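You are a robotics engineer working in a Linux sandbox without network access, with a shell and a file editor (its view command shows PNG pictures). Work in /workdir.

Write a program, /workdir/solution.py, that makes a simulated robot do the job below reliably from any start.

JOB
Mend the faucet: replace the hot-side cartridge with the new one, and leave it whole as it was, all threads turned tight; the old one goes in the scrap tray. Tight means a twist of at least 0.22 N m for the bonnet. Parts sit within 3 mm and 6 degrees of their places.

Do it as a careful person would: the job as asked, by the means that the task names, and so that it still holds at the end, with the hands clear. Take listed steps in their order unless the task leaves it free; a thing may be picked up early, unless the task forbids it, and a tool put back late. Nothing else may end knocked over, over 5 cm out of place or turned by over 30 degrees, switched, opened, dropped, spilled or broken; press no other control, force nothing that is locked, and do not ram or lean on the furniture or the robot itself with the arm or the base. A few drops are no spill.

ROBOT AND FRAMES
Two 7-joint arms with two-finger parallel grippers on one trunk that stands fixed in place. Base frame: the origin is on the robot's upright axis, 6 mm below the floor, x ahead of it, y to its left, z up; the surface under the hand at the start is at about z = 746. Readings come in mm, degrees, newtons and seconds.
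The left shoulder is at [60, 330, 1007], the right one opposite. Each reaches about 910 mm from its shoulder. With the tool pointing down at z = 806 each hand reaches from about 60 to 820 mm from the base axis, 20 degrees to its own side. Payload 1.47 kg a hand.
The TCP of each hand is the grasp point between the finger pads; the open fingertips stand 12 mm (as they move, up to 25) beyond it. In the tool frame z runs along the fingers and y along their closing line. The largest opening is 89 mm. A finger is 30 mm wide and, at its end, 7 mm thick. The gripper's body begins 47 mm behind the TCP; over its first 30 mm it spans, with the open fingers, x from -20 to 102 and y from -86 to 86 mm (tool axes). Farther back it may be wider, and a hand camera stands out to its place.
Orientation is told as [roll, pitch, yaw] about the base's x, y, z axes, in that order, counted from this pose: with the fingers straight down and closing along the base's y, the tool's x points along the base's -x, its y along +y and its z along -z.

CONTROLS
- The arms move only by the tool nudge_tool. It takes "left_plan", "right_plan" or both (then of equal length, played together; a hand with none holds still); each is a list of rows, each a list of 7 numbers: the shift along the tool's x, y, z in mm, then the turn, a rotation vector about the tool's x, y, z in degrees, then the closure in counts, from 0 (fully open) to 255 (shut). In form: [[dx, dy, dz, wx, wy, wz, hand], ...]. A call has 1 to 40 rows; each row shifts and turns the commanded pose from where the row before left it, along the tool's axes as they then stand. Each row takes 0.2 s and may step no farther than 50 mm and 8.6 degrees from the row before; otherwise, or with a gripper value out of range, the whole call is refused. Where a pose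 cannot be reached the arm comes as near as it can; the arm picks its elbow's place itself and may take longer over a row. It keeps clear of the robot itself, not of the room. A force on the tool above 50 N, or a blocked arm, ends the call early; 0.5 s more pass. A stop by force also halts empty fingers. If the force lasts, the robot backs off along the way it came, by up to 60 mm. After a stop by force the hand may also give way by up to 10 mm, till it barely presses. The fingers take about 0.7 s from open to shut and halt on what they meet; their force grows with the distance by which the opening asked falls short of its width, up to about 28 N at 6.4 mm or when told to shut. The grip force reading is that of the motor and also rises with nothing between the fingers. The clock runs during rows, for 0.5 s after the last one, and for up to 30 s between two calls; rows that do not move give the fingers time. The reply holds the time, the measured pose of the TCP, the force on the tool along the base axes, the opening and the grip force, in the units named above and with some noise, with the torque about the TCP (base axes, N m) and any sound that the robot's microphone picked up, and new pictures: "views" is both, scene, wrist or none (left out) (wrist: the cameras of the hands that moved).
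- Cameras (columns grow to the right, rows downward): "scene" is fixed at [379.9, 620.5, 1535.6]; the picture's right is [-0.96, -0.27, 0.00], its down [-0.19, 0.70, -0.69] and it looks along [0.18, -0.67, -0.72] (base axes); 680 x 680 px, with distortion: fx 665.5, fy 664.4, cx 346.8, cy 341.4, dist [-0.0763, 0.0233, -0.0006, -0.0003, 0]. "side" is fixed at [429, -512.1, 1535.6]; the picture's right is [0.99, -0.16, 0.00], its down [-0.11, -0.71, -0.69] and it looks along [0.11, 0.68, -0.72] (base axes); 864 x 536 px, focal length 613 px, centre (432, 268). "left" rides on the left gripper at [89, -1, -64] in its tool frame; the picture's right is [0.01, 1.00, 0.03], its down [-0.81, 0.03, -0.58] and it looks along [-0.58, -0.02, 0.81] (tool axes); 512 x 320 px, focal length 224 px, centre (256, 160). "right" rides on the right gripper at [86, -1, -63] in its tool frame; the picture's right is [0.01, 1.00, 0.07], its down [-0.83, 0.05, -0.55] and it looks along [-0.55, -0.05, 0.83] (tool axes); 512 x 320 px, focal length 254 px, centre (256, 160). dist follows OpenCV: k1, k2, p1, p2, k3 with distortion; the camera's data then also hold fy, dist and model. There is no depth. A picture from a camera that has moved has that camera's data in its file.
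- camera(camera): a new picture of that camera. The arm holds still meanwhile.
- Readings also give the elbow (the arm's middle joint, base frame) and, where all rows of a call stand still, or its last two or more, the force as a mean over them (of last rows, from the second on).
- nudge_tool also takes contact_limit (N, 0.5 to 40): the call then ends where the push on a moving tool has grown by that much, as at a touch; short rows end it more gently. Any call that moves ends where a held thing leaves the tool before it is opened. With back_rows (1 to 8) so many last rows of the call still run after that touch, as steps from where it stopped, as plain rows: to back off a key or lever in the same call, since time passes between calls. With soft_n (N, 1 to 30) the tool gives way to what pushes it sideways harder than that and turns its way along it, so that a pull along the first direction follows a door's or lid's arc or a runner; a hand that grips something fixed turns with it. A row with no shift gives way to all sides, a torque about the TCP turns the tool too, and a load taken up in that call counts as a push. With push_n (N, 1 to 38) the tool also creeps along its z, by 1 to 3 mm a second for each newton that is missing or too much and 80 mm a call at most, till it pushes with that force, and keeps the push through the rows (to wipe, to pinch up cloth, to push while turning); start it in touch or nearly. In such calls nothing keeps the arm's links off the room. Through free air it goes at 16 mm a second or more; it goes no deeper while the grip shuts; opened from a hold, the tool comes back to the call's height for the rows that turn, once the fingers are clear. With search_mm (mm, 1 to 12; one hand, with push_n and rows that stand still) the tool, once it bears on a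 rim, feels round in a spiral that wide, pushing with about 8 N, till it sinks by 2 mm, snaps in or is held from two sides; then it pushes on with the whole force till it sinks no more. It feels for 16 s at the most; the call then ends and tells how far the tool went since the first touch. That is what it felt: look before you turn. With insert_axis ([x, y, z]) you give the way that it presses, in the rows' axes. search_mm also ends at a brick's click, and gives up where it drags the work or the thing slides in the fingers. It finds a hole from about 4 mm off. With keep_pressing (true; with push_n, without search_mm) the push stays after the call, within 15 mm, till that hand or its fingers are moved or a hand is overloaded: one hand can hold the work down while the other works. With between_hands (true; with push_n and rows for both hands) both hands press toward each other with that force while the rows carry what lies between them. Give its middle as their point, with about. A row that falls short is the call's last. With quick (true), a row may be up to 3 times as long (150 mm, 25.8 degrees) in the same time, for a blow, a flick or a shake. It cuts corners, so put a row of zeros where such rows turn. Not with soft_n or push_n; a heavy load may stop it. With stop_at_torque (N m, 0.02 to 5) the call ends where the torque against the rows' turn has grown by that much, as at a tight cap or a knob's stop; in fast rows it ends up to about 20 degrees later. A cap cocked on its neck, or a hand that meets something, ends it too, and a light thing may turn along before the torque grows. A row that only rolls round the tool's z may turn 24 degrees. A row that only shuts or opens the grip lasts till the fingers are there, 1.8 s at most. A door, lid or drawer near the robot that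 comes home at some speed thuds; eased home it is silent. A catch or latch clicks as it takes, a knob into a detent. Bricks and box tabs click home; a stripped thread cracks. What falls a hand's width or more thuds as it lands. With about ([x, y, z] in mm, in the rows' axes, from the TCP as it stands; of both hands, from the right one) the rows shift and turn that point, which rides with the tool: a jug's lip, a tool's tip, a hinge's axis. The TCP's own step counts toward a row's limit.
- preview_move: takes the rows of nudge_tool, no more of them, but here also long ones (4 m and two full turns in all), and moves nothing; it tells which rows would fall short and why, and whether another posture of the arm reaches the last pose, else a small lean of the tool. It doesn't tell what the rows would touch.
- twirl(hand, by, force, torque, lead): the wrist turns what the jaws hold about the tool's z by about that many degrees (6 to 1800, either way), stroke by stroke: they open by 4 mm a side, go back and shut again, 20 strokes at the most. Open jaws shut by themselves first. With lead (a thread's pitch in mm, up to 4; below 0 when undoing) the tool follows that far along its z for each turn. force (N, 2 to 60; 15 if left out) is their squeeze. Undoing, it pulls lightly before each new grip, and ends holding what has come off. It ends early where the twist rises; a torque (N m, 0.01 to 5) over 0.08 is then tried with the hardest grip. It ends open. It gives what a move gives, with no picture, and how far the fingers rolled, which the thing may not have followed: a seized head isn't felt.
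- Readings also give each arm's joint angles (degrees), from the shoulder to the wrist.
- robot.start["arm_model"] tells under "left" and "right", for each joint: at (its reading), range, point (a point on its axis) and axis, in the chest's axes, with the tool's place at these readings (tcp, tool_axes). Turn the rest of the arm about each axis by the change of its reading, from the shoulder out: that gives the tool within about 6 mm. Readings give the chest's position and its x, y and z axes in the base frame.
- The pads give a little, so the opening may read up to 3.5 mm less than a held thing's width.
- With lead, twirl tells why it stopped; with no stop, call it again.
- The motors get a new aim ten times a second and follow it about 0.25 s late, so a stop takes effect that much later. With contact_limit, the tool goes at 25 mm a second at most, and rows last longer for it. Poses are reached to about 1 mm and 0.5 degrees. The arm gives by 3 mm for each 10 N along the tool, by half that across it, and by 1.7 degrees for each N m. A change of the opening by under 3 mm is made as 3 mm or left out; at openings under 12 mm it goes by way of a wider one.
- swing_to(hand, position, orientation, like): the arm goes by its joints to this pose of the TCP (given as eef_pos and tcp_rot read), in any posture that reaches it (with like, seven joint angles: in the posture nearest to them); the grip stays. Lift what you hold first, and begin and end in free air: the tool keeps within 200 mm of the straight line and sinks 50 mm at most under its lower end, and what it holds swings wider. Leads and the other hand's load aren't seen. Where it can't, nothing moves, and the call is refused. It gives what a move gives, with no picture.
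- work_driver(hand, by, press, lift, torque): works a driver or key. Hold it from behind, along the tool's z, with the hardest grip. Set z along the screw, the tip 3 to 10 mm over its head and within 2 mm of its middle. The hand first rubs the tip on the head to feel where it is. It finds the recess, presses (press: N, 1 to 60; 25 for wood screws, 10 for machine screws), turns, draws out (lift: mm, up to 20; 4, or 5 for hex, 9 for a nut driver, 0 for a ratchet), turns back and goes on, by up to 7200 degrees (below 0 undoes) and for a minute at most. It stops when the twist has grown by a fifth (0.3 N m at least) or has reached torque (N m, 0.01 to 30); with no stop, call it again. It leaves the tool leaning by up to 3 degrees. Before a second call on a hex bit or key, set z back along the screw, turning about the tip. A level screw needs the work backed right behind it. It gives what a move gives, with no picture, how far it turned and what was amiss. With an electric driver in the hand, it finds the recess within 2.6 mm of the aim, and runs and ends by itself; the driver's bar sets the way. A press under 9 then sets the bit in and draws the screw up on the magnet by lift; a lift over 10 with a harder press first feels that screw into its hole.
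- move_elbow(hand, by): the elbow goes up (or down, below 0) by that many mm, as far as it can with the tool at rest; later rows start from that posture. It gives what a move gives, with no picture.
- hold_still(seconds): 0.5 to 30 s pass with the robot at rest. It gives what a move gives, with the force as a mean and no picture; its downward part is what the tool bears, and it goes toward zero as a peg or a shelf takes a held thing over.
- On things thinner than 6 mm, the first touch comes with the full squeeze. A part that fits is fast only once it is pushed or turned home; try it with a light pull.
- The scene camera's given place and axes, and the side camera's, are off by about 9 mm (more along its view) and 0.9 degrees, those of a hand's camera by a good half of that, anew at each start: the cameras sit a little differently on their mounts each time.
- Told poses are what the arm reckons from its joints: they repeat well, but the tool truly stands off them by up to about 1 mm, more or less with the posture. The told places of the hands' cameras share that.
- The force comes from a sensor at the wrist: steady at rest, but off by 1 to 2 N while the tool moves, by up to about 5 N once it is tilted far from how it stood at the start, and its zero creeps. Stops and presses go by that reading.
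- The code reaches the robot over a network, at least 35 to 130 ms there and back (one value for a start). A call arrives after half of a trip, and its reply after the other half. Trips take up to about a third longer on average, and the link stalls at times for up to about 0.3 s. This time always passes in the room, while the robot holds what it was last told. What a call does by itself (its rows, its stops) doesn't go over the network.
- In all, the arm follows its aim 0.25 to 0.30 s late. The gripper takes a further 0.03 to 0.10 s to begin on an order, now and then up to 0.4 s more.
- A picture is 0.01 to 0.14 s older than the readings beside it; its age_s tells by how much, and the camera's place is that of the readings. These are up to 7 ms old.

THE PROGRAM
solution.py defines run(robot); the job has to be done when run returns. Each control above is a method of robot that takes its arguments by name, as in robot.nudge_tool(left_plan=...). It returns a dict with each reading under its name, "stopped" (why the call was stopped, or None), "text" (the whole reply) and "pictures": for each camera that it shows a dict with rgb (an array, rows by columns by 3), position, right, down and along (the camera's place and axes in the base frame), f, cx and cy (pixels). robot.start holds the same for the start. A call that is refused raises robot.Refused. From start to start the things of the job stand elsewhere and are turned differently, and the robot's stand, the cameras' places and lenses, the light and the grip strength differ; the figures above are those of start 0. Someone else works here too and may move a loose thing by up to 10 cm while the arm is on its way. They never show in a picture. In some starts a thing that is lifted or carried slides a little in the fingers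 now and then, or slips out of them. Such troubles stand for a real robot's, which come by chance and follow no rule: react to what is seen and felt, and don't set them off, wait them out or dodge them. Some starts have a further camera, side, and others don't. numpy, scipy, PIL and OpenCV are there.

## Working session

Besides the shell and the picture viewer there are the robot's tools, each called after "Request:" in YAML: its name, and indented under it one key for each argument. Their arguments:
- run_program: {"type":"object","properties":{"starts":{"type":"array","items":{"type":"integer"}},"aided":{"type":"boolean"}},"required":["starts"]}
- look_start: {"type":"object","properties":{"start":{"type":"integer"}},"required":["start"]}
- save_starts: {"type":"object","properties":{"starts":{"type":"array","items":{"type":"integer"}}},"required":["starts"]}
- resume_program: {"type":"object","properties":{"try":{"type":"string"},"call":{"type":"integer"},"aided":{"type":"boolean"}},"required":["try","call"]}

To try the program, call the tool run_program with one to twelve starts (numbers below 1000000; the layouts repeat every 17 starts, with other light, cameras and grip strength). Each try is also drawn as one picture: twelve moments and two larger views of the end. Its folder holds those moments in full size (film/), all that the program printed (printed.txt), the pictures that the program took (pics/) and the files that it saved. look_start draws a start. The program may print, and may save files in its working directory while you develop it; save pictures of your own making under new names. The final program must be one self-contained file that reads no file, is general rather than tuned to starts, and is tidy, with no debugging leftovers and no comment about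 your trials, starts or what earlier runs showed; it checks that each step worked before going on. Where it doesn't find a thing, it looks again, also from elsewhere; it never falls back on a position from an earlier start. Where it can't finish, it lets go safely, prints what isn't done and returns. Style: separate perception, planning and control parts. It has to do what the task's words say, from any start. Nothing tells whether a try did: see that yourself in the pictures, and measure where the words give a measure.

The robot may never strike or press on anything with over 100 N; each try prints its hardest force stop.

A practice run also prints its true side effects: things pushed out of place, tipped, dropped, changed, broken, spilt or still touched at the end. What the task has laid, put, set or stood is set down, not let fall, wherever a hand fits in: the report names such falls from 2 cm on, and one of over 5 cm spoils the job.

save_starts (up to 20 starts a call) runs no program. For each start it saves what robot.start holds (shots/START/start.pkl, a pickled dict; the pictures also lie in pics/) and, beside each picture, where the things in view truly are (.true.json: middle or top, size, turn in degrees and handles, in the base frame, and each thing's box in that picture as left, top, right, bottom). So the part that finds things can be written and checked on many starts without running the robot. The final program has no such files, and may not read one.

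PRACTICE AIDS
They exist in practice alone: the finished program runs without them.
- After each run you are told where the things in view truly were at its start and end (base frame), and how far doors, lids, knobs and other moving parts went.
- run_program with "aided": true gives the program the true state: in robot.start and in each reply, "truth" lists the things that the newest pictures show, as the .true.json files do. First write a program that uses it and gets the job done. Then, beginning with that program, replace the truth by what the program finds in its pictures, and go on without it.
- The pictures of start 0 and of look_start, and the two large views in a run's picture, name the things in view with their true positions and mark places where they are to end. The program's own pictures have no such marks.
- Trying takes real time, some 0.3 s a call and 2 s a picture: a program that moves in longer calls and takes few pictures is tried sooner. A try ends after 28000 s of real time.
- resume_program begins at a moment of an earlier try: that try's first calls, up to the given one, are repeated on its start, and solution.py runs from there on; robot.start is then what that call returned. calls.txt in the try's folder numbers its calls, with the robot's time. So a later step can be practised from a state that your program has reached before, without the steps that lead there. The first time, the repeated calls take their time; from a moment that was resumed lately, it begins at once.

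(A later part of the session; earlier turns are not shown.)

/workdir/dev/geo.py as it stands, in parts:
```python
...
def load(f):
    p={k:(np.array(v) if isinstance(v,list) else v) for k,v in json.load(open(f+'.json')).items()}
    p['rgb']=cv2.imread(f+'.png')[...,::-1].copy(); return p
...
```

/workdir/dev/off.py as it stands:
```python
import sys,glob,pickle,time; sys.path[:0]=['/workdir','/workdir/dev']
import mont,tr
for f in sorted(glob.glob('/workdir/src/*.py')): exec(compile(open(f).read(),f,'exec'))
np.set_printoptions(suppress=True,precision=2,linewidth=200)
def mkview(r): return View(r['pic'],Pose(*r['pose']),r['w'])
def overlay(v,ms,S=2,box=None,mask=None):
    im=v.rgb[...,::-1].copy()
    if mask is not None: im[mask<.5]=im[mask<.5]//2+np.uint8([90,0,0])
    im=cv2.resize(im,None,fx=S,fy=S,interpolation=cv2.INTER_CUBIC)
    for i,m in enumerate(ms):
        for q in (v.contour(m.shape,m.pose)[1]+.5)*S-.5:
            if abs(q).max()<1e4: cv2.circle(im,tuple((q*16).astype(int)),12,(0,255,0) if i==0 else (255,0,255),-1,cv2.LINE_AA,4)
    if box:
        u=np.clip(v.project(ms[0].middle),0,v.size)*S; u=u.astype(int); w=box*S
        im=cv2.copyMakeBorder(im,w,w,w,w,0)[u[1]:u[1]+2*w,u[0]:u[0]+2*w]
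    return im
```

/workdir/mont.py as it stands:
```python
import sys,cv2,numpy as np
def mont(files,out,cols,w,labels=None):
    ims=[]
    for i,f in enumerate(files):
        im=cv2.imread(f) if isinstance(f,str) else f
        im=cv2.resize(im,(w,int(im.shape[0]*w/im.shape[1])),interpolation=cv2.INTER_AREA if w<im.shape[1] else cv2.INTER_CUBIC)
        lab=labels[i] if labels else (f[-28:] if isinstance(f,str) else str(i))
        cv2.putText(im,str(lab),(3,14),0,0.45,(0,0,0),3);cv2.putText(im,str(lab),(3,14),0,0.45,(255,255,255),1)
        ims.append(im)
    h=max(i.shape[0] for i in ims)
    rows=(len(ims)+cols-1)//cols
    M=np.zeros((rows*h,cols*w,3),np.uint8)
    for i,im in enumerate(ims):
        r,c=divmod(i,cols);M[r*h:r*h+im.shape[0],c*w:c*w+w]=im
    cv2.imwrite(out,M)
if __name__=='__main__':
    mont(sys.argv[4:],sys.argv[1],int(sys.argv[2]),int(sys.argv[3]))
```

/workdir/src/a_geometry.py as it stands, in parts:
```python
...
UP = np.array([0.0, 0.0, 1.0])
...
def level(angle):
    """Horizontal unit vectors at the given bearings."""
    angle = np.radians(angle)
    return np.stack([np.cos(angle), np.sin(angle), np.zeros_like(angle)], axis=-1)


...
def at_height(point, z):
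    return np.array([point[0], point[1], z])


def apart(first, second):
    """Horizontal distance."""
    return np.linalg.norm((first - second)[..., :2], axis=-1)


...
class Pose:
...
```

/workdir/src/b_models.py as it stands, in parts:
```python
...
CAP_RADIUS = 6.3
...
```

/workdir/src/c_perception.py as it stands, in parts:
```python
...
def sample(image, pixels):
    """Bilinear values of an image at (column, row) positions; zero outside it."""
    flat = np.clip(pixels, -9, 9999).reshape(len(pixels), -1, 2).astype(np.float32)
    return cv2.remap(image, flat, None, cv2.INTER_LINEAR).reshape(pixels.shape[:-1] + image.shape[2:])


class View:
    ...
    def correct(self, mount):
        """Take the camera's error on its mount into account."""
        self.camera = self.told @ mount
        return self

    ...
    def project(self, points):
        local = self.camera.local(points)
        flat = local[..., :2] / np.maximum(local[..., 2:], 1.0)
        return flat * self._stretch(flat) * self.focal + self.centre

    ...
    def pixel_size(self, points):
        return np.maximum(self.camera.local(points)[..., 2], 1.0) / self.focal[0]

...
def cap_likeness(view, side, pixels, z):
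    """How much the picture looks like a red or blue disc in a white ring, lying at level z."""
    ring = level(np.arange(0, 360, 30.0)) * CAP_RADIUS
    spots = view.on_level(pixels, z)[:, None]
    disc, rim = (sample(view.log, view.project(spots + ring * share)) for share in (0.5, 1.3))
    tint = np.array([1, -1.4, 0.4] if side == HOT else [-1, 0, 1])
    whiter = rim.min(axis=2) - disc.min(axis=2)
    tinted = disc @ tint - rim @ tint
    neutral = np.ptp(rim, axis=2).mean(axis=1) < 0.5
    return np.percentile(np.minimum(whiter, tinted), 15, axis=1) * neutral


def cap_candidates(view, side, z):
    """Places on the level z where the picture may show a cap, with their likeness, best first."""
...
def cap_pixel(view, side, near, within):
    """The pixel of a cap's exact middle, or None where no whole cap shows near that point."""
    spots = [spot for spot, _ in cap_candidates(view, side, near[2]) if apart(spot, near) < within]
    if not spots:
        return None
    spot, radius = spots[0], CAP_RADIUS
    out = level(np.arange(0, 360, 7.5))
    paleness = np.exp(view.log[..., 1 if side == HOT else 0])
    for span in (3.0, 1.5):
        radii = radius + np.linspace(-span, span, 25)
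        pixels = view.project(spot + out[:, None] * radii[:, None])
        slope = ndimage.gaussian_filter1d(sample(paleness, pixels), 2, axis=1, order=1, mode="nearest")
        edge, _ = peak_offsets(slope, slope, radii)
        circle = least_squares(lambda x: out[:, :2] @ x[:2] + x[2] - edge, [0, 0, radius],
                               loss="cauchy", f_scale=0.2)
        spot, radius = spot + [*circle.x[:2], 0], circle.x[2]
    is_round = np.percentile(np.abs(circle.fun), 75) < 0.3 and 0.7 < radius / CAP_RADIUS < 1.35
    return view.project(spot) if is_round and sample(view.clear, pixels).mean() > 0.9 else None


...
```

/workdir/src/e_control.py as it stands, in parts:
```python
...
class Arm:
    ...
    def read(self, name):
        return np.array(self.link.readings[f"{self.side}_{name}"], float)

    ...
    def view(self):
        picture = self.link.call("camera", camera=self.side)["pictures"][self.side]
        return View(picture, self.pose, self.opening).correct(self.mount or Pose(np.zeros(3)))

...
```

```bash
cd /workdir && cut -c1-230 runs/012_start3/log.txt | sed 's/  */ /g; s/left_p=/n/; s/contac=/c/' | grep -v "pic left\|set_opening\|>sweep" 
```

```text
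 T ('new c', [520, 213, 767], -90, 0) ('hot c', [634, 159, 894], -90, 0) ('cold ', [633, -47, 894], -90, 0) ('scrap', [551, -177, 736], -76, None)
 T ('bonne', [634, 159, 858], -13, 0)
STEP find the faucet
 * find_caps None 0.1s
 * find_caps None 0.2s
#8 pic right
 * find_caps None 0.2s
 * find_caps [632.3 156.6 916. 631. -46.1 916. ] 0.1s
 * find_leaflet [96.4 76.9 0. ] 4 bench 743.7 scale 1.013 0.1s
 * adjust n=[0, 1, 0, 0] [634.3 157.6 915.4 633.5 -45.3 915.4] mount [-2.2 0.4 0.2] [-0.2 -0.2 -0.1] rms 0.02 0.0s
 * adjust n=[0, 1, 0, 0, 0, 0, 0, 0] [634.4 159.3 911.8 633.5 -46.9 911.8] mount [-2.2 -1.5 -0.7] [-0.3 -0.3 -0.1] rms 0.10 0.0s
#30 t66 feel_top>settle>feel n2 c6.0 [634.2 159.3 953.9] [ -0.1 -0.1 -58.6] F [0. 0. 0.1] Mz 0.0 w 0.0
#31 t70 measure_faucet>feel_top>feel n22 c3 [634.9 159.1 932.6] [ -0.1 -0.1 -58.6] F [-0.3 0.3 0.4] Mz 0.01 w 0.0 TOUCH 17 
#32 t71 measure_faucet>feel_top>feel n2 c40 [634.8 159.3 936.5] [ -0.1 -0.1 -58.6] F [0.1 0. 0. ] Mz 0.0 w 0.0
#33 t73 feel_top>slide>feel n5 c8.0 [634.4 158.8 954.4] [ 0.4 -0.1 -58.6] F [-0.1 0.2 -0.2] Mz 0.0 w 0.0
 * adjust n=[0, 1, 0, 0, 0, 0, 0, 0] [634.4 159.3 908.1 633.5 -47. 908.1] mount [-2.3 -3.6 2.3] [-0.3 -0.3 -0.1] rms 0.09 0.0s
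 * find_leaflet [97.2 87. 0. ] 4 bench 732.7 scale 1.031 0.4s
 * bare_spots 735 0.1s
 * refine [634.4 159.3 894.1] tilt0 yaw-0 s0.51 d[0. 0. 0.] 0.1s
 * refine [634.4 159.3 894.1] tilt0 yaw9 s0.29 d[-0. 0. -0.] 0.1s
 * refine [634.4 159.3 894.1] tilt0 yaw19 s0.27 d[-0. 0. -0.] 0.1s
 * refine [634.4 159.3 894.1] tilt0 yaw30 s0.26 d[-0. 0. -0.] 0.1s
 * refine [634.4 159.3 894.1] tilt0 yaw40 s0.25 d[-0. 0. -0.] 0.1s
 * refine [634.4 159.3 894.1] tilt0 yaw49 s0.25 d[-0. -0. -0.] 0.1s
 * refine [634.4 159.3 894.1] tilt0 yaw61 s0.26 d[ 0. 0. -0.] 0.1s
 * refine [634.4 159.3 894.1] tilt0 yaw71 s0.27 d[-0. -0. -0.] 0.1s
 * refine [634.4 159.3 894.1] tilt0 yaw81 s0.31 d[-0. 0. 0.] 0.1s
STEP find the new cartridge
 * find_resting new cartridge [519.9 213.3 767.3] tilt0 yaw0 s0.52 b1.62 | [ 538.6 -457. 743.9] tilt90 yaw22 s0.49 b0.63 | [682.5 680. 743.9] tilt90 yaw3 s0.46 b0.68 3.0s
 * find_resting new cartridge [520.1 213.6 767.3] tilt0 yaw-0 s0.59 b1.69 | [521. 245.1 743.9] tilt90 yaw-104 s0.11 b0.65 | [483.7 209.4 743.9] tilt90 yaw162 s0.07 b0.56 0.5s
STEP find the scrap tray
 * find_resting scrap tray [ 550.4 -173.7 754.7] tilt0 yaw104 s0.82 b-0.01 | [ 594. -390.1 754.8] tilt0 yaw94 s0.47 b0.60 | [ 577.5 -446.6 754.8] tilt0 yaw8 s0.44 b0.65 1.6s
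 * find_resting scrap tray [ 544.6 -179.5 754.7] tilt0 yaw100 s0.44 b0.01 | [ 527.5 -155.9 754.8] tilt0 yaw13 s0.20 b-0.01 | [ 576. -161.9 754.7] tilt0 yaw9 s0.19 b0.00 0.4s
STEP pull the handle off
 * plan_carry held[-0. 0. 22.4] lean0 goal[433.9 196.2 732.7] tilt0 1.7s
#45 t115 reach_for>slide>feel n2 c8.0 [634.2 159. 947.8] [ 0. -0.2 89.8] F [ 0. 0.3 -0.2] Mz -0.01 w 84.0
#46 t118 reach_for>slide>feel n11 c5 [634.6 159.2 902.5] [-0.2 0.2 89.3] F [0.1 0.1 0.1] Mz 0.0 w 84.0
 * refine [634.5 159.2 894.1] tilt0 yaw-0 s0.52 d[ 0. -0.2 0. ] 0.0s
#49 t122 pick>slide>feel n11 c40 [634.7 159.5 947.8] [-0.2 0.2 89.3] F [ 0.1 0.1 -1.1] Mz 0.0 w 58.3 heard: pop
 T ('hot c', [635, 160, 939], -90, 0)
 T ('hot c', [433, 196, 792], -120, 0)
 * fit_in_hand [433.1 195.6 792.3] tilt0 yaw-30 s0.53 d[ 0.1 -0. 0.1] 0.1s
#52 t128 set_down>slide>feel n9 c4 [434.6 196.1 762.4] [-0.4 0.1 59.2] F [-0.1 0.3 -0.9] Mz 0.0 w 58.3
 T ('hot c', [435, 196, 754], -120, 0)
#53 t131 park>set_down>feel n13 c3.5 [434.1 196.2 755.8] [-0.4 0.1 59.2] F [ 0.2 0.1 -0.4] Mz 0.0 w 58.3 TOUCH 7 (
 T ('hot c', [434, 196, 747], -120, 0)
#55 t135 let_go>slide>feel n11 c8.0 [433.5 196.4 800.8] [-0.4 0.1 59.2] F [-0.1 0.3 -0.1] Mz 0.0 w 83.5
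STEP unscrew the bonnet
 * plan_carry held[ 0. 0. 24.7] lean0 goal[493.9 296.2 732.7] tilt0 2.2s
#58 t146 reach_for>slide>feel n2 c8.0 [634.8 159.6 947.9] [ 0.1 -0.1 -134.8] F [-0.1 0.1 -0.2] Mz 0.0 w 68.9
#59 t150 reach_for>slide>feel n18 c5 [634.5 160. 863.3] [ -0.3 0. -135.3] F [ 0. 0.3 -0.1] Mz 0.0 w 68.9
#60 t151 reach_for>settle>feel n2 c6.0 [634. 159.4 863.6] [ 0.2 0.4 -134.8] F [ 0. 0.3 -0.3] Mz 0.01 w 68.9
#61 t152 reach_for>settle>feel n2 c6.0 [635. 159.5 864.3] [ 0.1 -0.1 -134.8] F [ 0.1 0.2 -0.1] Mz 0.0 w 68.9
#62 t153 reach_for>settle>feel n2 c6.0 [634.4 158.8 863.1] [ -0.4 0. -135.3] F [-0.1 0. 0. ] Mz 0.0 w 68.9
#63 t154 reach_for>settle>feel n2 c6.0 [634. 159.9 864. ] [ 0.1 -0.1 -134.8] F [-0.1 0.2 -0.1] Mz 0.0 w 68.9
#64 t218 pick>unscrew>twirl by=-900 force=28 torque=1.0 lead=-2.2 [634.2 159.4 869.5] [ 0.1 -0.5 -34.8] F [-0.2 0.2 -0.3] Mz -0.01 w 65.3 fingers rolled: -820.0 strokes: 6
 T ('bonne', [634, 159, 862], 86, 0)
#65 t250 pick>unscrew>twirl by=-900 force=28 torque=1.0 lead=-2.2 [633. 159.7 876. ] [ 0.4 -0.5 -14.4] F [-0.1 0.2 -1.8] Mz 0.01 w 43.7 fingers rolled: -380.0 strokes: 3 stopped: it has come off its thread and is still held
 T ('bonne', [633, 160, 869], 107, 1)
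 T ('hot-s', [633, 160, 861], -90, 0)
 * fit_in_hand [633.1 159.7 869.4] tilt1 yaw121 s0.48 d[ 0. -0. 0.] 0.0s
 * refine [633. 159.7 869.4] tilt1 yaw121 s0.48 d[-0.1 -0. -0. ] 0.0s
#69 t256 pick>slide>feel n19 c40 [632.7 159.8 961.3] [ 0.4 -0.5 -14.4] F [-0.1 0.2 -1.8] Mz 0.01 w 43.7
 T ('bonne', [633, 160, 954], 107, 1)
 T ('bonne', [493, 296, 836], -88, 1)
 * fit_in_hand [493.2 295.5 836.4] tilt0 yaw-75 s0.60 d[-0. -0. -0.1] 0.0s
#72 t268 set_down>slide>feel n17 c4 [493.4 297.1 764.5] [ 0.1 0. 149.9] F [ 0. 0.2 -1.6] Mz 0.0 w 43.7
 T ('bonne', [493, 297, 757], -89, 1)
#73 t270 park>set_down>feel n13 c3.5 [494. 296.1 758.3] [ 0.1 0. 149.9] F [ 0.3 0.4 -0.9] Mz 0.02 w 43.7 TOUCH 6 (
 T ('bonne', [494, 296, 751], -89, 0)
 T ('bonne', [493, 296, 751], -89, 0)
#75 t275 let_go>slide>feel n19 c8.0 [493.5 296.9 843.2] [ 0.1 0. 149.9] F [-0.1 0.1 -0.2] Mz 0.01 w 69.1
STEP put the old cartridge in the tray
 * plan_carry held[ 0. 0. 65.1] lean0 goal[ 540.4 -155.9 736.7] tilt0 1.5s
#78 t283 reach_for>slide>feel n2 c8.0 [634.8 159. 943.8] [ 0.1 0.2 179.9] F [0.2 0.3 0.2] Mz 0.0 w 34.1
#79 t286 reach_for>slide>feel n12 c5 [634.2 159. 890.9] [ 0.1 0.1 179.9] F [-0.1 0.4 -0.2] Mz 0.01 w 34.1
#80 t288 reach_for>settle>feel n2 c6.0 [634.4 159.2 892.7] [ -0.4 -0.2 179.9] F [ 0. 0.3 -0.1] Mz 0.01 w 34.1
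 T ('hot-s', [633, 160, 862], -90, 0)
 * refine [635.1 159.8 861.9] tilt0 yaw-0 s0.36 d[ 0.7 0.5 -0. ] 0.0s
#83 t292 pick>slide>feel n12 c40 [635. 159.2 942.3] [ -0.4 -0.1 179.9] F [-0.1 0.3 -1. ] Mz 0.01 w 7.9
 T ('hot-s', [636, 159, 908], -90, 3)
 T ('hot-s', [540, -156, 818], -179, 3)
 * fit_in_hand [ 540.2 -156.3 818.8] tilt0 yaw-90 s0.64 d[-0. -0. -3.3] 0.0s
 * refine [ 544.4 -178.5 754.7] tilt0 yaw100 s0.34 d[-0.3 0.9 -0. ] 0.0s
#86 t300 set_down>slide>feel n10 c4 [ 540. -155.9 812.9] [-0.3 0.2 90.1] F [ 0. 0.3 -0.8] Mz 0.01 w 7.9
 T ('hot-s', [540, -157, 778], -179, 3)
#87 t302 scrap>set_down>feel n13 c3.5 [ 540.7 -155.5 806.1] [-0.4 -0.2 89.8] F [0. 0.2 0.1] Mz 0.0 w 7.9 TOUCH 8 (
 T ('hot-s', [541, -156, 771], -180, 3)
 T ('hot-s', [541, -158, 771], -180, 0)
#89 t306 let_go>slide>feel n11 c8.0 [ 539.7 -155.8 855.6] [-0.4 -0.2 89.8] F [-0.3 0.2 -0.2] Mz 0.01 w 34.1
 * refine [ 541.1 -156.6 771.2] tilt0 yaw-90 s0.52 d[-0.1 -0.3 -0. ] 0.0s
STEP seat the new cartridge
 * plan_carry held[-0. 0. 65.1] lean0 goal[634.4 159.3 827.3] tilt0 0.6s
 * refine [519.8 213.4 767.3] tilt0 yaw0 s0.61 d[-0.3 -0.2 -0. ] 0.0s
#93 t315 reach_for>slide>feel n2 c8.0 [519.7 213.2 847.1] [ -0.1 0. -164.8] F [ 0. 0.3 -0.1] Mz 0.0 w 34.1
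#94 t317 reach_for>slide>feel n11 c5 [519.8 214. 798. ] [ -0.1 0. -165.2] F [-0.1 0. 0. ] Mz 0.01 w 34.1
#95 t318 reach_for>settle>feel n2 c6.0 [520.7 212.6 798. ] [ -0.1 0. -164.8] F [-0.1 0.2 0. ] Mz 0.01 w 34.1
#96 t320 reach_for>settle>feel n2 c6.0 [519.5 213.7 798. ] [ 0.1 0.1 -165. ] F [-0.1 0.1 -0.2] Mz 0.01 w 34.1
#97 t321 reach_for>settle>feel n2 c6.0 [519.6 213.6 798.1] [ 0.1 0.1 -165. ] F [-0.1 0.2 -0.1] Mz 0.0 w 34.1
 T ('new c', [520, 214, 767], -90, 0)
 * refine [519.1 213.3 767.3] tilt0 yaw0 s0.47 d[-0.7 -0.1 0. ] 0.0s
#100 t325 pick>slide>feel n12 c12 [519.4 213.6 847.7] [ 0.1 0.1 -165. ] F [ 0. 0.1 -1. ] Mz 0.01 w 7.9
 T ('new c', [519, 214, 817], -90, 0)
 T ('new c', [636, 159, 911], -90, 0)
 * fit_in_hand [635. 159.3 910.9] tilt0 yaw0 s0.43 d[-0. 0. -0.3] 0.0s
#103 t329 insert>slide>feel n5 c4 [634.6 159.1 922.5] [ 0.1 0.1 -165. ] F [ 0. 0.3 -0.8] Mz 0.01 w 7.9
 T ('new c', [635, 159, 892], -90, 0)
#104 t330 insert>settle>feel n2 c6.0 [634.5 159.2 921.4] [ 0.1 0.1 -165. ] F [-0.1 0.4 -0.9] Mz 0.01 w 7.9
 T ('new c', [635, 159, 890], -90, 0)
#105 t331 insert>settle>feel n2 c6.0 [635.5 159.7 921. ] [ 0.1 0.1 -165. ] F [-0.1 0.3 -0.7] Mz 0.01 w 7.9
 T ('new c', [636, 160, 890], -90, 0)
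#106 t332 insert>settle>feel n2 c6.0 [635.5 159.7 921.1] [ 0.1 0.1 -165. ] F [-0.1 0.2 -0.8] Mz 0.01 w 7.9
#107 t334 insert>settle>feel n2 c6.0 [634.2 159.9 921.8] [ 0.1 0.1 -165. ] F [ 0. 0.2 -0.9] Mz 0.0 w 7.9
 T ('new c', [634, 160, 891], -90, 0)
#108 t337 fit>insert>feel n17 c4 [634.5 160. 900.1] [ 0.1 0.1 -165. ] F [-0.2 0.2 0.5] Mz 0.01 w 7.9 TOUCH 13 
 T ('new c', [635, 160, 869], -90, 0)
#109 t344 run>fit>insert n10 push_n=15 search=3 [633.2 159.8 892.4] [ 0.5 0.1 -165.6] F [-0.1 0. 0.8] Mz 0.01 w 7.9 the left tool went since the first touch: [-1.4, 0.0, -7.4] stopped in row 10 (left hand): it sank a
 T ('new c', [633, 160, 862], -90, 1)
#111 t349 let_go>slide>feel n12 c8.0 [633. 160. 943.1] [ 0.5 0.1 -165.6] F [-0.1 0.2 -0.3] Mz 0.0 w 34.1
#114 t352 feel_top>settle>feel n2 c6.0 [634.1 159.7 939.1] [ 0. -0.1 -165.6] F [-0.1 0.2 0.1] Mz 0.01 w 0.0
#115 t353 feel_top>settle>feel n2 c6.0 [634.7 158.6 938.7] [ 0. -0.1 -165.6] F [-0.2 0.1 0. ] Mz 0.02 w 0.0
#116 t354 feel_top>settle>feel n2 c6.0 [635. 159.9 938.9] [ -0.1 0.4 -165.6] F [ 0. 0.2 -0.1] Mz 0.0 w 0.0
#117 t355 feel_top>settle>feel n2 c6.0 [634.3 159.6 938.6] [ 0. -0.1 -165.6] F [-0.2 0.4 0. ] Mz 0.01 w 0.0
#118 t361 press_cartridge>feel_top>feel n37 c25 [639. 158.5 920.9] [ 0.6 1. -165.5] F [-0.8 0.3 1.5] Mz 0.0 w 0.0 TOUCH 27 
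 T ('new c', [635, 159, 862], -90, 3)
#119 t362 press_cartridge>feel_top>feel n2 c40 [639.1 158.7 923.8] [ 0.6 1. -165.4] F [ 0. 0.2 -0.2] Mz 0.01 w 0.0
#120 t364 press_cartridge>feel_top>feel n13 c3 [637.9 158.9 920.6] [ 0.4 0.7 -165.4] F [-0.2 0.3 0.5] Mz 0.01 w 0.0 TOUCH 5 (
#121 t365 press_cartridge>feel_top>feel n2 c40 [637.5 159.1 924.8] [ 0.5 0.8 -165.4] F [0.1 0.1 0. ] Mz 0.01 w 0.0
#122 t366 feel_top>slide>feel n4 c8.0 [634.5 158.9 939.1] [ 0.1 0.1 -165.5] F [-0.2 0.2 -0.1] Mz 0.01 w 0.0
STEP screw the bonnet tight
 * plan_carry held[ 0. 0. 24.7] lean0 goal[634.4 159.3 839. ] tilt0 0.6s
 * refine [493.5 296.9 750.9] tilt0 yaw-75 s0.63 d[-0.5 0.8 -0. ] 0.0s
#126 t375 reach_for>slide>feel n2 c8.0 [493.2 297. 842.7] [-0.2 0. 89.7] F [-0.1 0.2 -0.2] Mz 0.0 w 69.1
#127 t380 reach_for>slide>feel n19 c5 [493.4 296.7 758.1] [-0.2 0. 90.2] F [-0.1 0.2 0. ] Mz 0.01 w 69.1
#128 t381 reach_for>settle>feel n2 c6.0 [493.3 296.9 757.2] [ 0.3 0.2 90.2] F [ 0. 0.2 -0.1] Mz 0.02 w 69.1
 T ('bonne', [494, 296, 751], -89, 0)
 * refine [494. 297. 750.9] tilt0 yaw-75 s0.64 d[ 0.5 0.1 -0. ] 0.0s
#131 t386 pick>slide>feel n19 c12 [494.5 296.7 841.9] [ 0.5 -0.2 90.2] F [-0.1 0.2 -1.8] Mz 0.01 w 43.7
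 T ('bonne', [495, 296, 835], -89, 0)
 T ('bonne', [635, 160, 943], 31, 0)
 * fit_in_hand [634.5 159.5 943. ] tilt0 yaw45 s0.65 d[ 0. -0.1 0. ] 0.0s
#134 t395 insert>slide>feel n6 c4 [634.6 159.1 926.5] [ 0.5 -0.3 -149.6] F [-0.1 0.4 -1.5] Mz 0.01 w 43.7
 T ('bonne', [635, 159, 920], 31, 0)
#135 t396 insert>settle>feel n2 c6.0 [634.7 159.1 924.9] [ 0.5 -0.3 -149.6] F [-0.1 0.3 -1.5] Mz 0.0 w 43.7
 T ('bonne', [635, 159, 918], 31, 0)
#136 t403 fit>insert>feel n34 c4 [634.2 159.5 870.3] [ 0.5 -0.3 -150.1] F [-0.9 0.5 -0.2] Mz 0.02 w 43.7 TOUCH 31 
 T ('new c', [634, 159, 862], -90, 1) ('bonne', [634, 159, 864], 30, 0)
#137 t446 fit>tighten_bonnet>twirl by=720 force=28 torque=0.4 lead=2.2 [634.2 159.3 868. ] [-0.2 0.2 29.4] F [ 0.2 0.2 -0.1] Mz 0.01 w 65.3 fingers rolled: 720.0 strokes: 5
 T ('bonne', [634, 159, 859], 29, 0)
#138 t493 fit>tighten_bonnet>twirl by=720 force=28 torque=0.4 lead=2.2 [634.6 159.4 866.9] [ 0.5 -0.1 153.2] F [ 0. 0.3 -0.1] Mz 0.01 w 66.0 fingers rolled: 413.0 strokes: 5 stopped: the twist at the wrist rose to the torque a
 T ('new c', [634, 160, 861], -91, 0) ('bonne', [634, 159, 857], -12, 0)
#140 t495 run>fit>tighten_bonnet n20 stop_a=0.35 [634.7 159.3 866.9] [ 0.4 -0.1 152.5] F [ 0.7 0. -0.1] Mz -0.04 w 42.5 stopped in row 2 (left hand): the torque grew by the amount asked; the commanded pose is now the mea
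#142 t500 tighten_bonnet>slide>feel n18 c8.0 [634.6 159.6 946.4] [ 0.4 -0.1 153.1] F [ 0.1 0.3 -0.1] Mz 0.01 w 70.8
STEP press the handle on
 * plan_carry held[-0. 0. 22.5] lean0 goal[634.4 159.3 880. ] tilt0 0.0s
 * refine [434.8 196.6 746.8] tilt0 yaw-30 s0.58 d[ 0.6 0.5 -0. ] 0.0s
#146 t508 reach_for>slide>feel n2 c8.0 [434.9 196.8 800.3] [-0.2 0. 59.8] F [ 0.1 0.3 -0.1] Mz 0.01 w 83.5
#147 t511 reach_for>slide>feel n11 c5 [435.5 196.6 755.5] [-0.2 0. 59.8] F [0. 0.3 0. ] Mz 0.01 w 83.5
#148 t512 reach_for>settle>feel n2 c6.0 [434.1 196.8 755.4] [-0.2 0. 59.7] F [-0.1 0.3 0. ] Mz 0.01 w 83.5
#149 t513 reach_for>settle>feel n2 c6.0 [435.5 196.7 755.4] [-0.2 0. 59.8] F [-0.2 0.4 -0.2] Mz 0.01 w 84.0
#150 t514 reach_for>settle>feel n2 c6.0 [434.5 196. 755.2] [-0.2 0. 59.7] F [ 0. 0.3 -0.1] Mz 0.01 w 83.5
#151 t515 reach_for>settle>feel n2 c6.0 [434.6 197.8 755.1] [-0.2 0. 59.8] F [ 0. 0.3 -0.2] Mz 0.01 w 83.5
 * refine [434.6 196.6 746.8] tilt0 yaw-30 s0.53 d[-0.2 -0. 0. ] 0.0s
#154 t519 pick>slide>feel n11 c12 [434.1 196.9 800. ] [-0.2 0. 59.7] F [ 0.1 0.3 -1. ] Mz 0.0 w 58.3
 T ('hot c', [433, 196, 793], -120, 0)
 T ('hot c', [634, 159, 939], -91, 0)
 * fit_in_hand [634.5 159.2 938.8] tilt0 yaw-1 s0.56 d[-0. -0. 0.3] 0.1s
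#157 t525 insert>slide>feel n6 c4 [634.4 160.5 922.6] [ 0.2 0.2 89.1] F [ 0. 0.4 -0.8] Mz 0.0 w 58.3
 T ('hot c', [634, 159, 915], -91, 1)
#158 t526 insert>settle>feel n2 c6.0 [634.4 160.3 921.6] [ 0.2 0.2 89.1] F [ 0.1 0.3 -1. ] Mz 0.01 w 58.3
 T ('hot c', [634, 159, 914], -91, 1)
#159 t528 fit>insert>feel n13 c4 [634.8 160.6 915.1] [ 0.2 0.2 89.1] F [-0.5 0.7 -0.6] Mz 0.0 w 58.3 TOUCH 6 (
 T ('hot c', [634, 159, 908], -91, 1)
#160 t534 run>fit>insert n10 push_n=15 search=3 [634.3 161. 902.4] [-0.7 0.5 89.3] F [-0.3 0.4 1.8] Mz 0.0 w 58.3 the left tool went since the first touch: [0.1, 0.6, 0.1] stopped in row 10 (left hand): it sank and bears
 T ('hot c', [634, 160, 895], -91, 0)
#162 t538 let_go>slide>feel n11 c8.0 [634.2 160.9 947.6] [-0.7 0.5 89.3] F [ 0.1 0.3 -0.3] Mz 0.0 w 83.5
#165 t547 press_handle>feel_top>feel n40 c36 [634.7 158.6 932.3] [-0.4 0. 89.2] F [-0.1 0.3 2. ] Mz 0.01 w 0.0 heard: snap TOUCH 30 
 T ('hot c', [634, 159, 894], -91, 0)
#166 t548 press_handle>feel_top>feel n2 c40 [633.9 158.7 935.8] [-0.2 -0.1 89.2] F [ 0.2 0.3 -0.2] Mz 0.01 w 0.0
#167 t550 press_handle>feel_top>feel n12 c3 [634. 159.2 932.5] [-0.2 -0.1 89.2] F [-0.1 0.3 0.3] Mz 0.01 w 0.0 TOUCH 5 (
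#168 t551 press_handle>feel_top>feel n2 c40 [634. 159.3 936.4] [-0.2 -0.1 89.2] F [ 0.1 0.5 -0.2] Mz 0.01 w 0.0
#169 t552 feel_top>slide>feel n4 c8.0 [634.7 159.3 950.6] [ 0.2 0.2 89.2] F [ 0.2 0.4 -0.2] Mz 0.01 w 0.0
END real 412 s cpu 18
```

View /workdir/runs/012_start3/film.png

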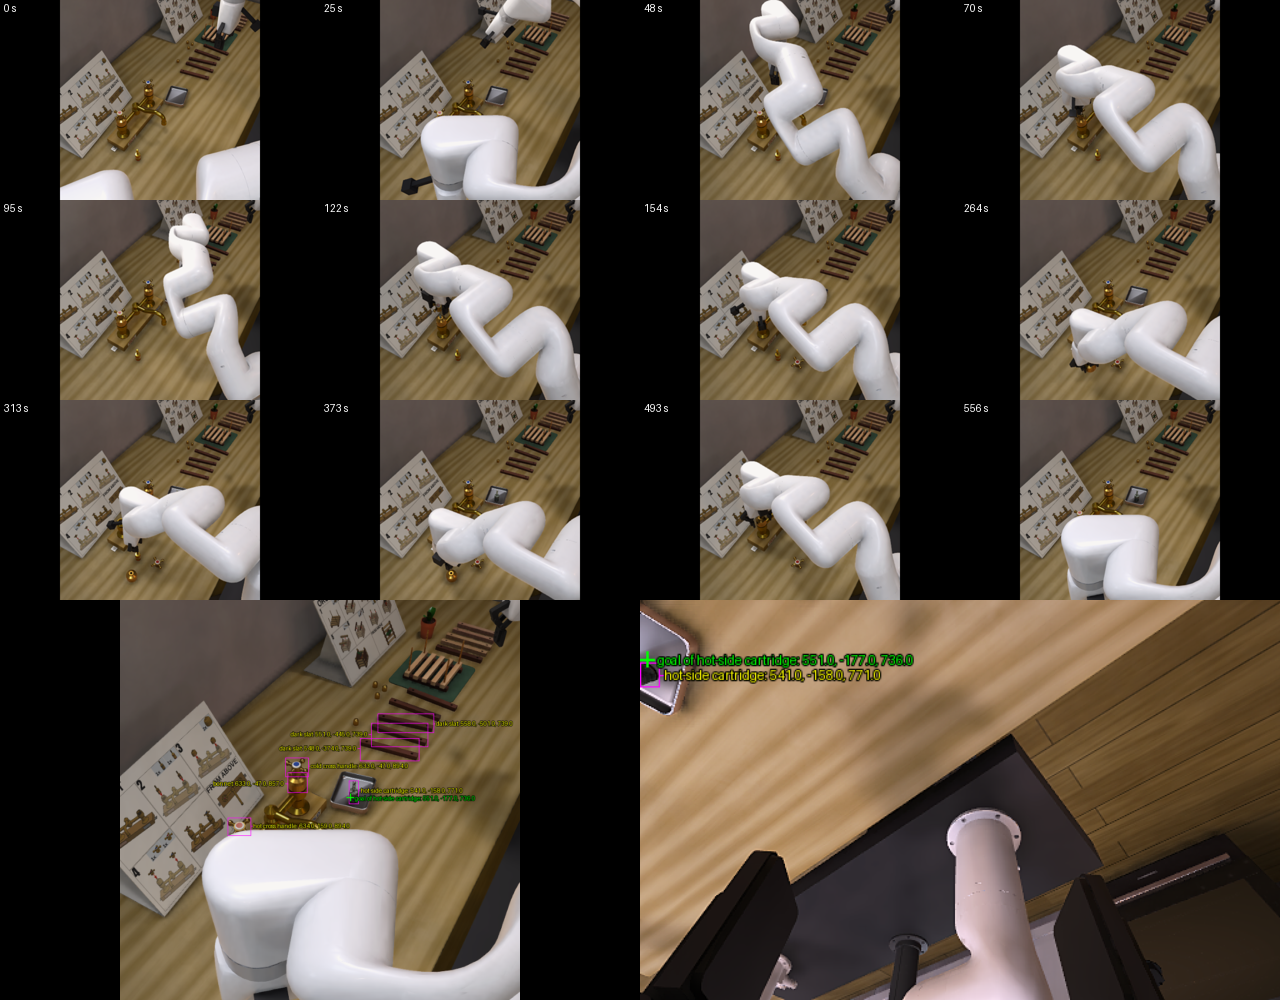

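```bash
cd /workdir && grep -h "twist at\|sank" runs/012_start3/log.txt | sed 's/.*w [0-9.]* //'; grep -i "twirl" runs/012_start3/calls.txt | cut -c1-300; cat > /tmp/t.py <<'E'
exec(open('dev/off.py').read())
rec=pickle.load(open('runs/012_start3/rec.pkl','rb'))
mont.mont([r['pic']['rgb'][...,::-1].copy() for r in [rec[i] for i in (0,3,4,5,6,7,8,14,15)]],'my/m.png',3,512)
E
python /tmp/t.py
```

```text
(left hand): it sank and bears again, or is held from two sides; the commanded pose is now t
fingers rolled: 413.0 strokes: 5 stopped: the twist at the wrist rose to the torque asked for
(left hand): it sank and bears again, or is held from two sides; the commanded pose is now t
64 218.5 s twirl
65 250.5 s twirl
137 446.4 s twirl
138 492.9 s twirl
```

View /workdir/my/m.png

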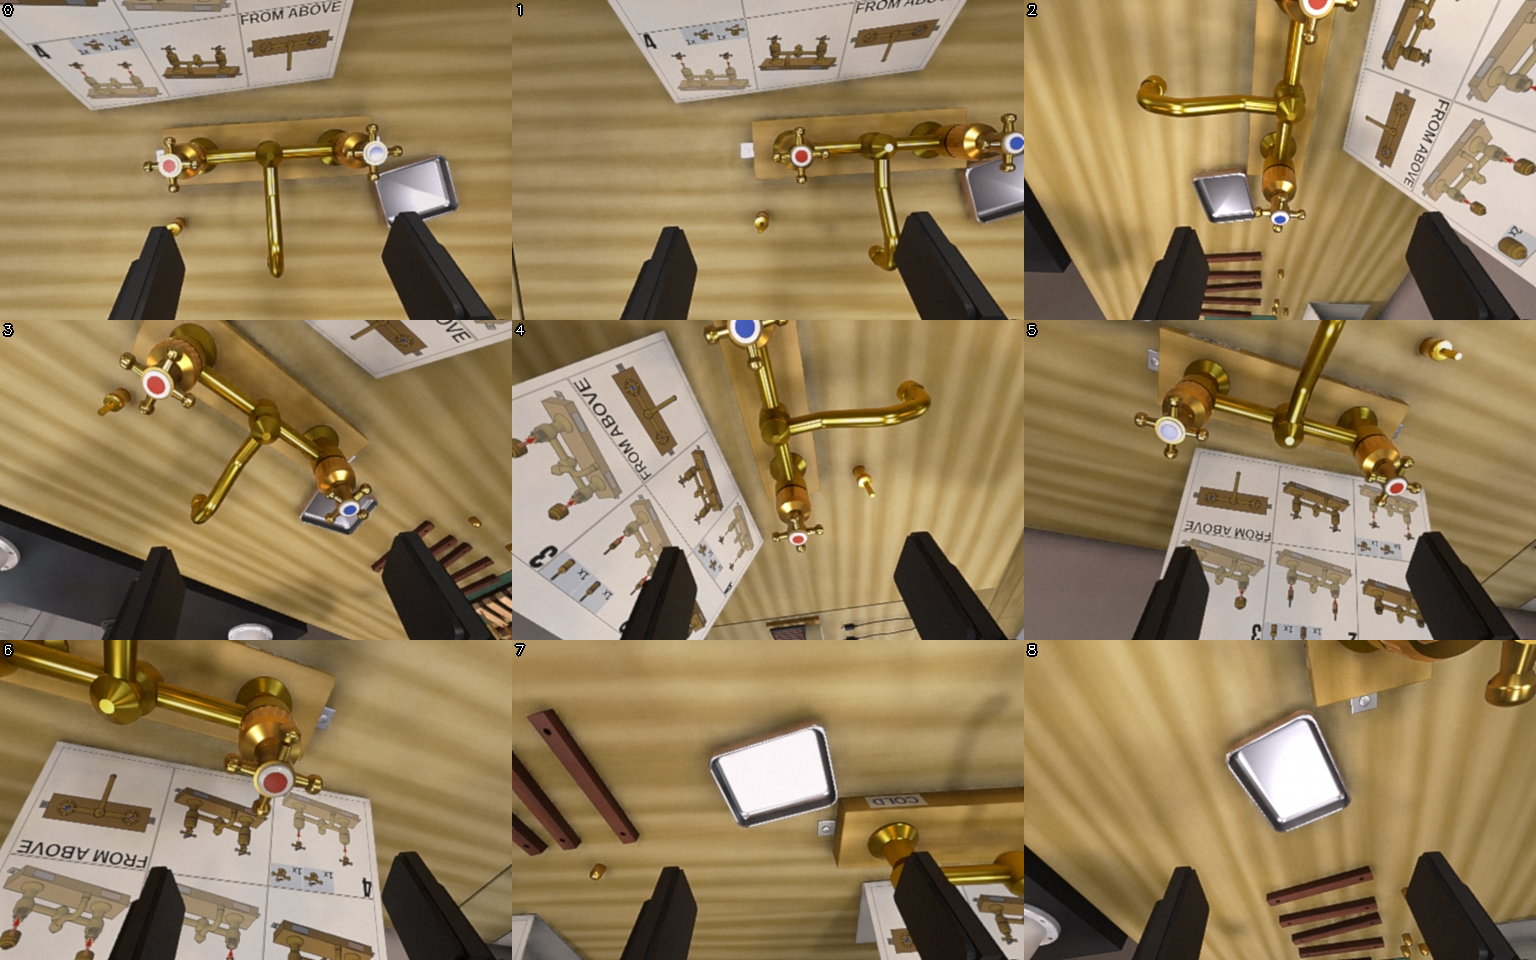

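```bash
cd /workdir && cat > dev/capdata.py <<'E'
def capdata():
    cal=pickle.load(open('/tmp/cal.pkl','rb')); out=[]
    for f,(caps,mp,ma) in cal.items():
        rec=pickle.load(open(f,'rb'))
        for i in range(2,7): out.append((f[5:17]+str(i),mkview(rec[i]).correct(Pose(mp,ma)),caps))
    for f in sorted(glob.glob('runs/*/rec.pkl')):
        if f<'runs/012': continue
        rec=pickle.load(open(f,'rb')); 
        m=[r['mount'] for r in rec if r['cam']=='left' and r['mount']]
        if not m: continue
        T=rec[0]['truth']
        if 'hot cross handle' not in T: continue
        caps=np.array([at_height(T[n]['centre'],T[n]['foot_top_z'][1]) for n in('hot cross handle','cold cross handle')])
        for i,r in enumerate(rec[:9]):
            if r['cam']=='left': out.append((f[5:17]+str(i),mkview(r).correct(Pose(*m[-1])),caps))
    return out
E
cat > /tmp/t.py <<'E'
exec(open('dev/off.py').read()); exec(open('dev/capdata.py').read())
ims=[];lab=[];n=0;false=[];true=[]
for name,v,caps in capdata():
    for side in(0,1):
        c=cap_candidates(v,side,caps[side][2]); false+=[round(float(l),2) for p,l in c if apart(p,caps[side])>10]
        if sample(v.clear,v.project(caps[side]+level(np.arange(0,360,30.))*10)).min()<1: continue
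        n+=1
        l=[l for p,l in c if apart(p,caps[side])<10]; true+=l
        if cap_pixel(v,side,caps[side],20) is None:
            g=caps[side]+np.dstack([*np.mgrid[-16:16:.25,-16:16:.25],np.zeros((128,128))])
            ims.append(sample(v.rgb,v.project(g))[...,::-1].copy()); lab.append(name[9:]+' %.2f'%(l[0] if l else 0))
print(n,len(ims),sorted(false),np.percentile(true,[0,5,20,50]))
if ims: mont.mont(ims,'my/m.png',10,128,lab)
E
python /tmp/t.py
```

```text
109 13 [0.06, 0.06, 0.06, 0.06, 0.06, 0.06, 0.06, 0.06, 0.07, 0.07, 0.07, 0.07, 0.07, 0.07, 0.07, 0.07, 0.08, 0.08, 0.08, 0.08, 0.08, 0.08, 0.09, 0.09, 0.09, 0.09, 0.09, 0.09, 0.09, 0.09, 0.09, 0.09, 0.09, 0.1, 0.1, 0.1, 0.1, 0.1, 0.1, 0.11, 0.11, 0.11, 0.11, 0.11, 0.12, 0.12, 0.13, 0.13, 0.13, 0.13, 0.13, 0.14, 0.14, 0.14, 0.15, 0.15, 0.15, 0.16, 0.16, 0.16, 0.18, 0.19, 0.23] [0.06 0.28 0.55 0.75]
```

View /workdir/my/m.png

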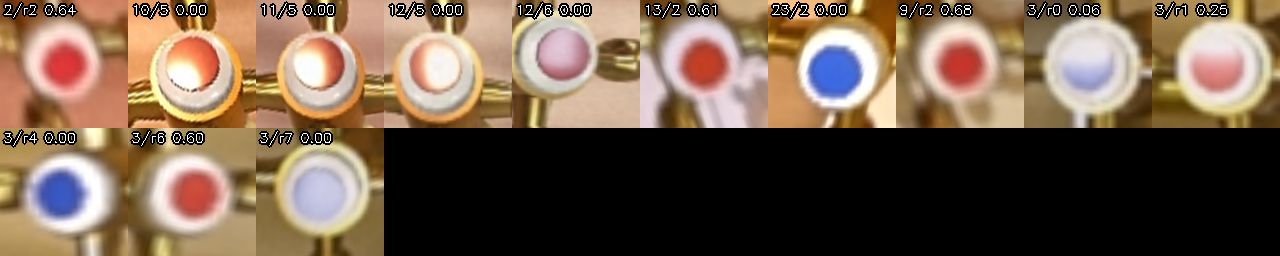

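```bash
cd /workdir && python - <<'E'
p='src/c_perception.py'; s=open(p).read()
s=s.replace("for share in (0.5, 1.3))","for band in (0.5 * ring, 1.25 * ring - 1.5 * UP))").replace("view.project(spots + ring * share)) for band","view.project(spots + band))\n                 for band")
s=s.replace("np.percentile(np.minimum(whiter, tinted), 15, axis=1)","np.percentile(np.minimum(whiter, tinted), 12, axis=1)")
s=s.replace("is_round = np.percentile(np.abs(circle.fun), 75) < 0.3 and 0.7 < radius / CAP_RADIUS < 1.35","roughness = np.percentile(np.abs(circle.fun), 80)\n    is_round = roughness < 0.15 + 0.3 * view.pixel_size(spot) and 0.65 < radius / CAP_RADIUS < 1.35")
open(p,'w').write(s)
E
python /tmp/t.py; cp my/m.png my/m2.png; cp /tmp/t.py dev/t_caps.py
cat > /tmp/t.py <<'E'
exec(open('dev/off.py').read())
rec={r['n']:r for r in pickle.load(open('runs/012_start3/rec.pkl','rb'))}
print(rec.keys())
ims=[rec[i]['pic']['rgb'][130:320,170:360,::-1].copy() for i in (48,68,82,85,90,92,99,102,133,156)]
mont.mont(ims,'my/m.png',5,300)
a=cv2.imread('my/m.png'); b=cv2.imread('my/m2.png'); cv2.imwrite('my/m.png',np.vstack([a,cv2.copyMakeBorder(b,0,0,0,1500-b.shape[1],0)]))
E
python /tmp/t.py
```

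```text
109 11 [0.06, 0.06, 0.06, 0.07, 0.07, 0.07, 0.07, 0.07, 0.07, 0.07, 0.08, 0.08, 0.08, 0.08, 0.08, 0.08, 0.08, 0.08, 0.08, 0.08, 0.08, 0.08, 0.09, 0.09, 0.1, 0.1, 0.1, 0.11, 0.11, 0.11, 0.11, 0.12, 0.12, 0.12, 0.13, 0.13, 0.13, 0.13, 0.13, 0.13, 0.13, 0.13, 0.14, 0.14, 0.15, 0.15, 0.16, 0.16, 0.16, 0.21] [0.07 0.29 0.5  0.69]
dict_keys([3, 5, 8, 11, 13, 15, 17, 19, 21, 23, 25, 27, 36, 38, 40, 42, 48, 51, 66, 68, 71, 82, 85, 90, 92, 99, 102, 125, 130, 133, 145, 153, 156])
```

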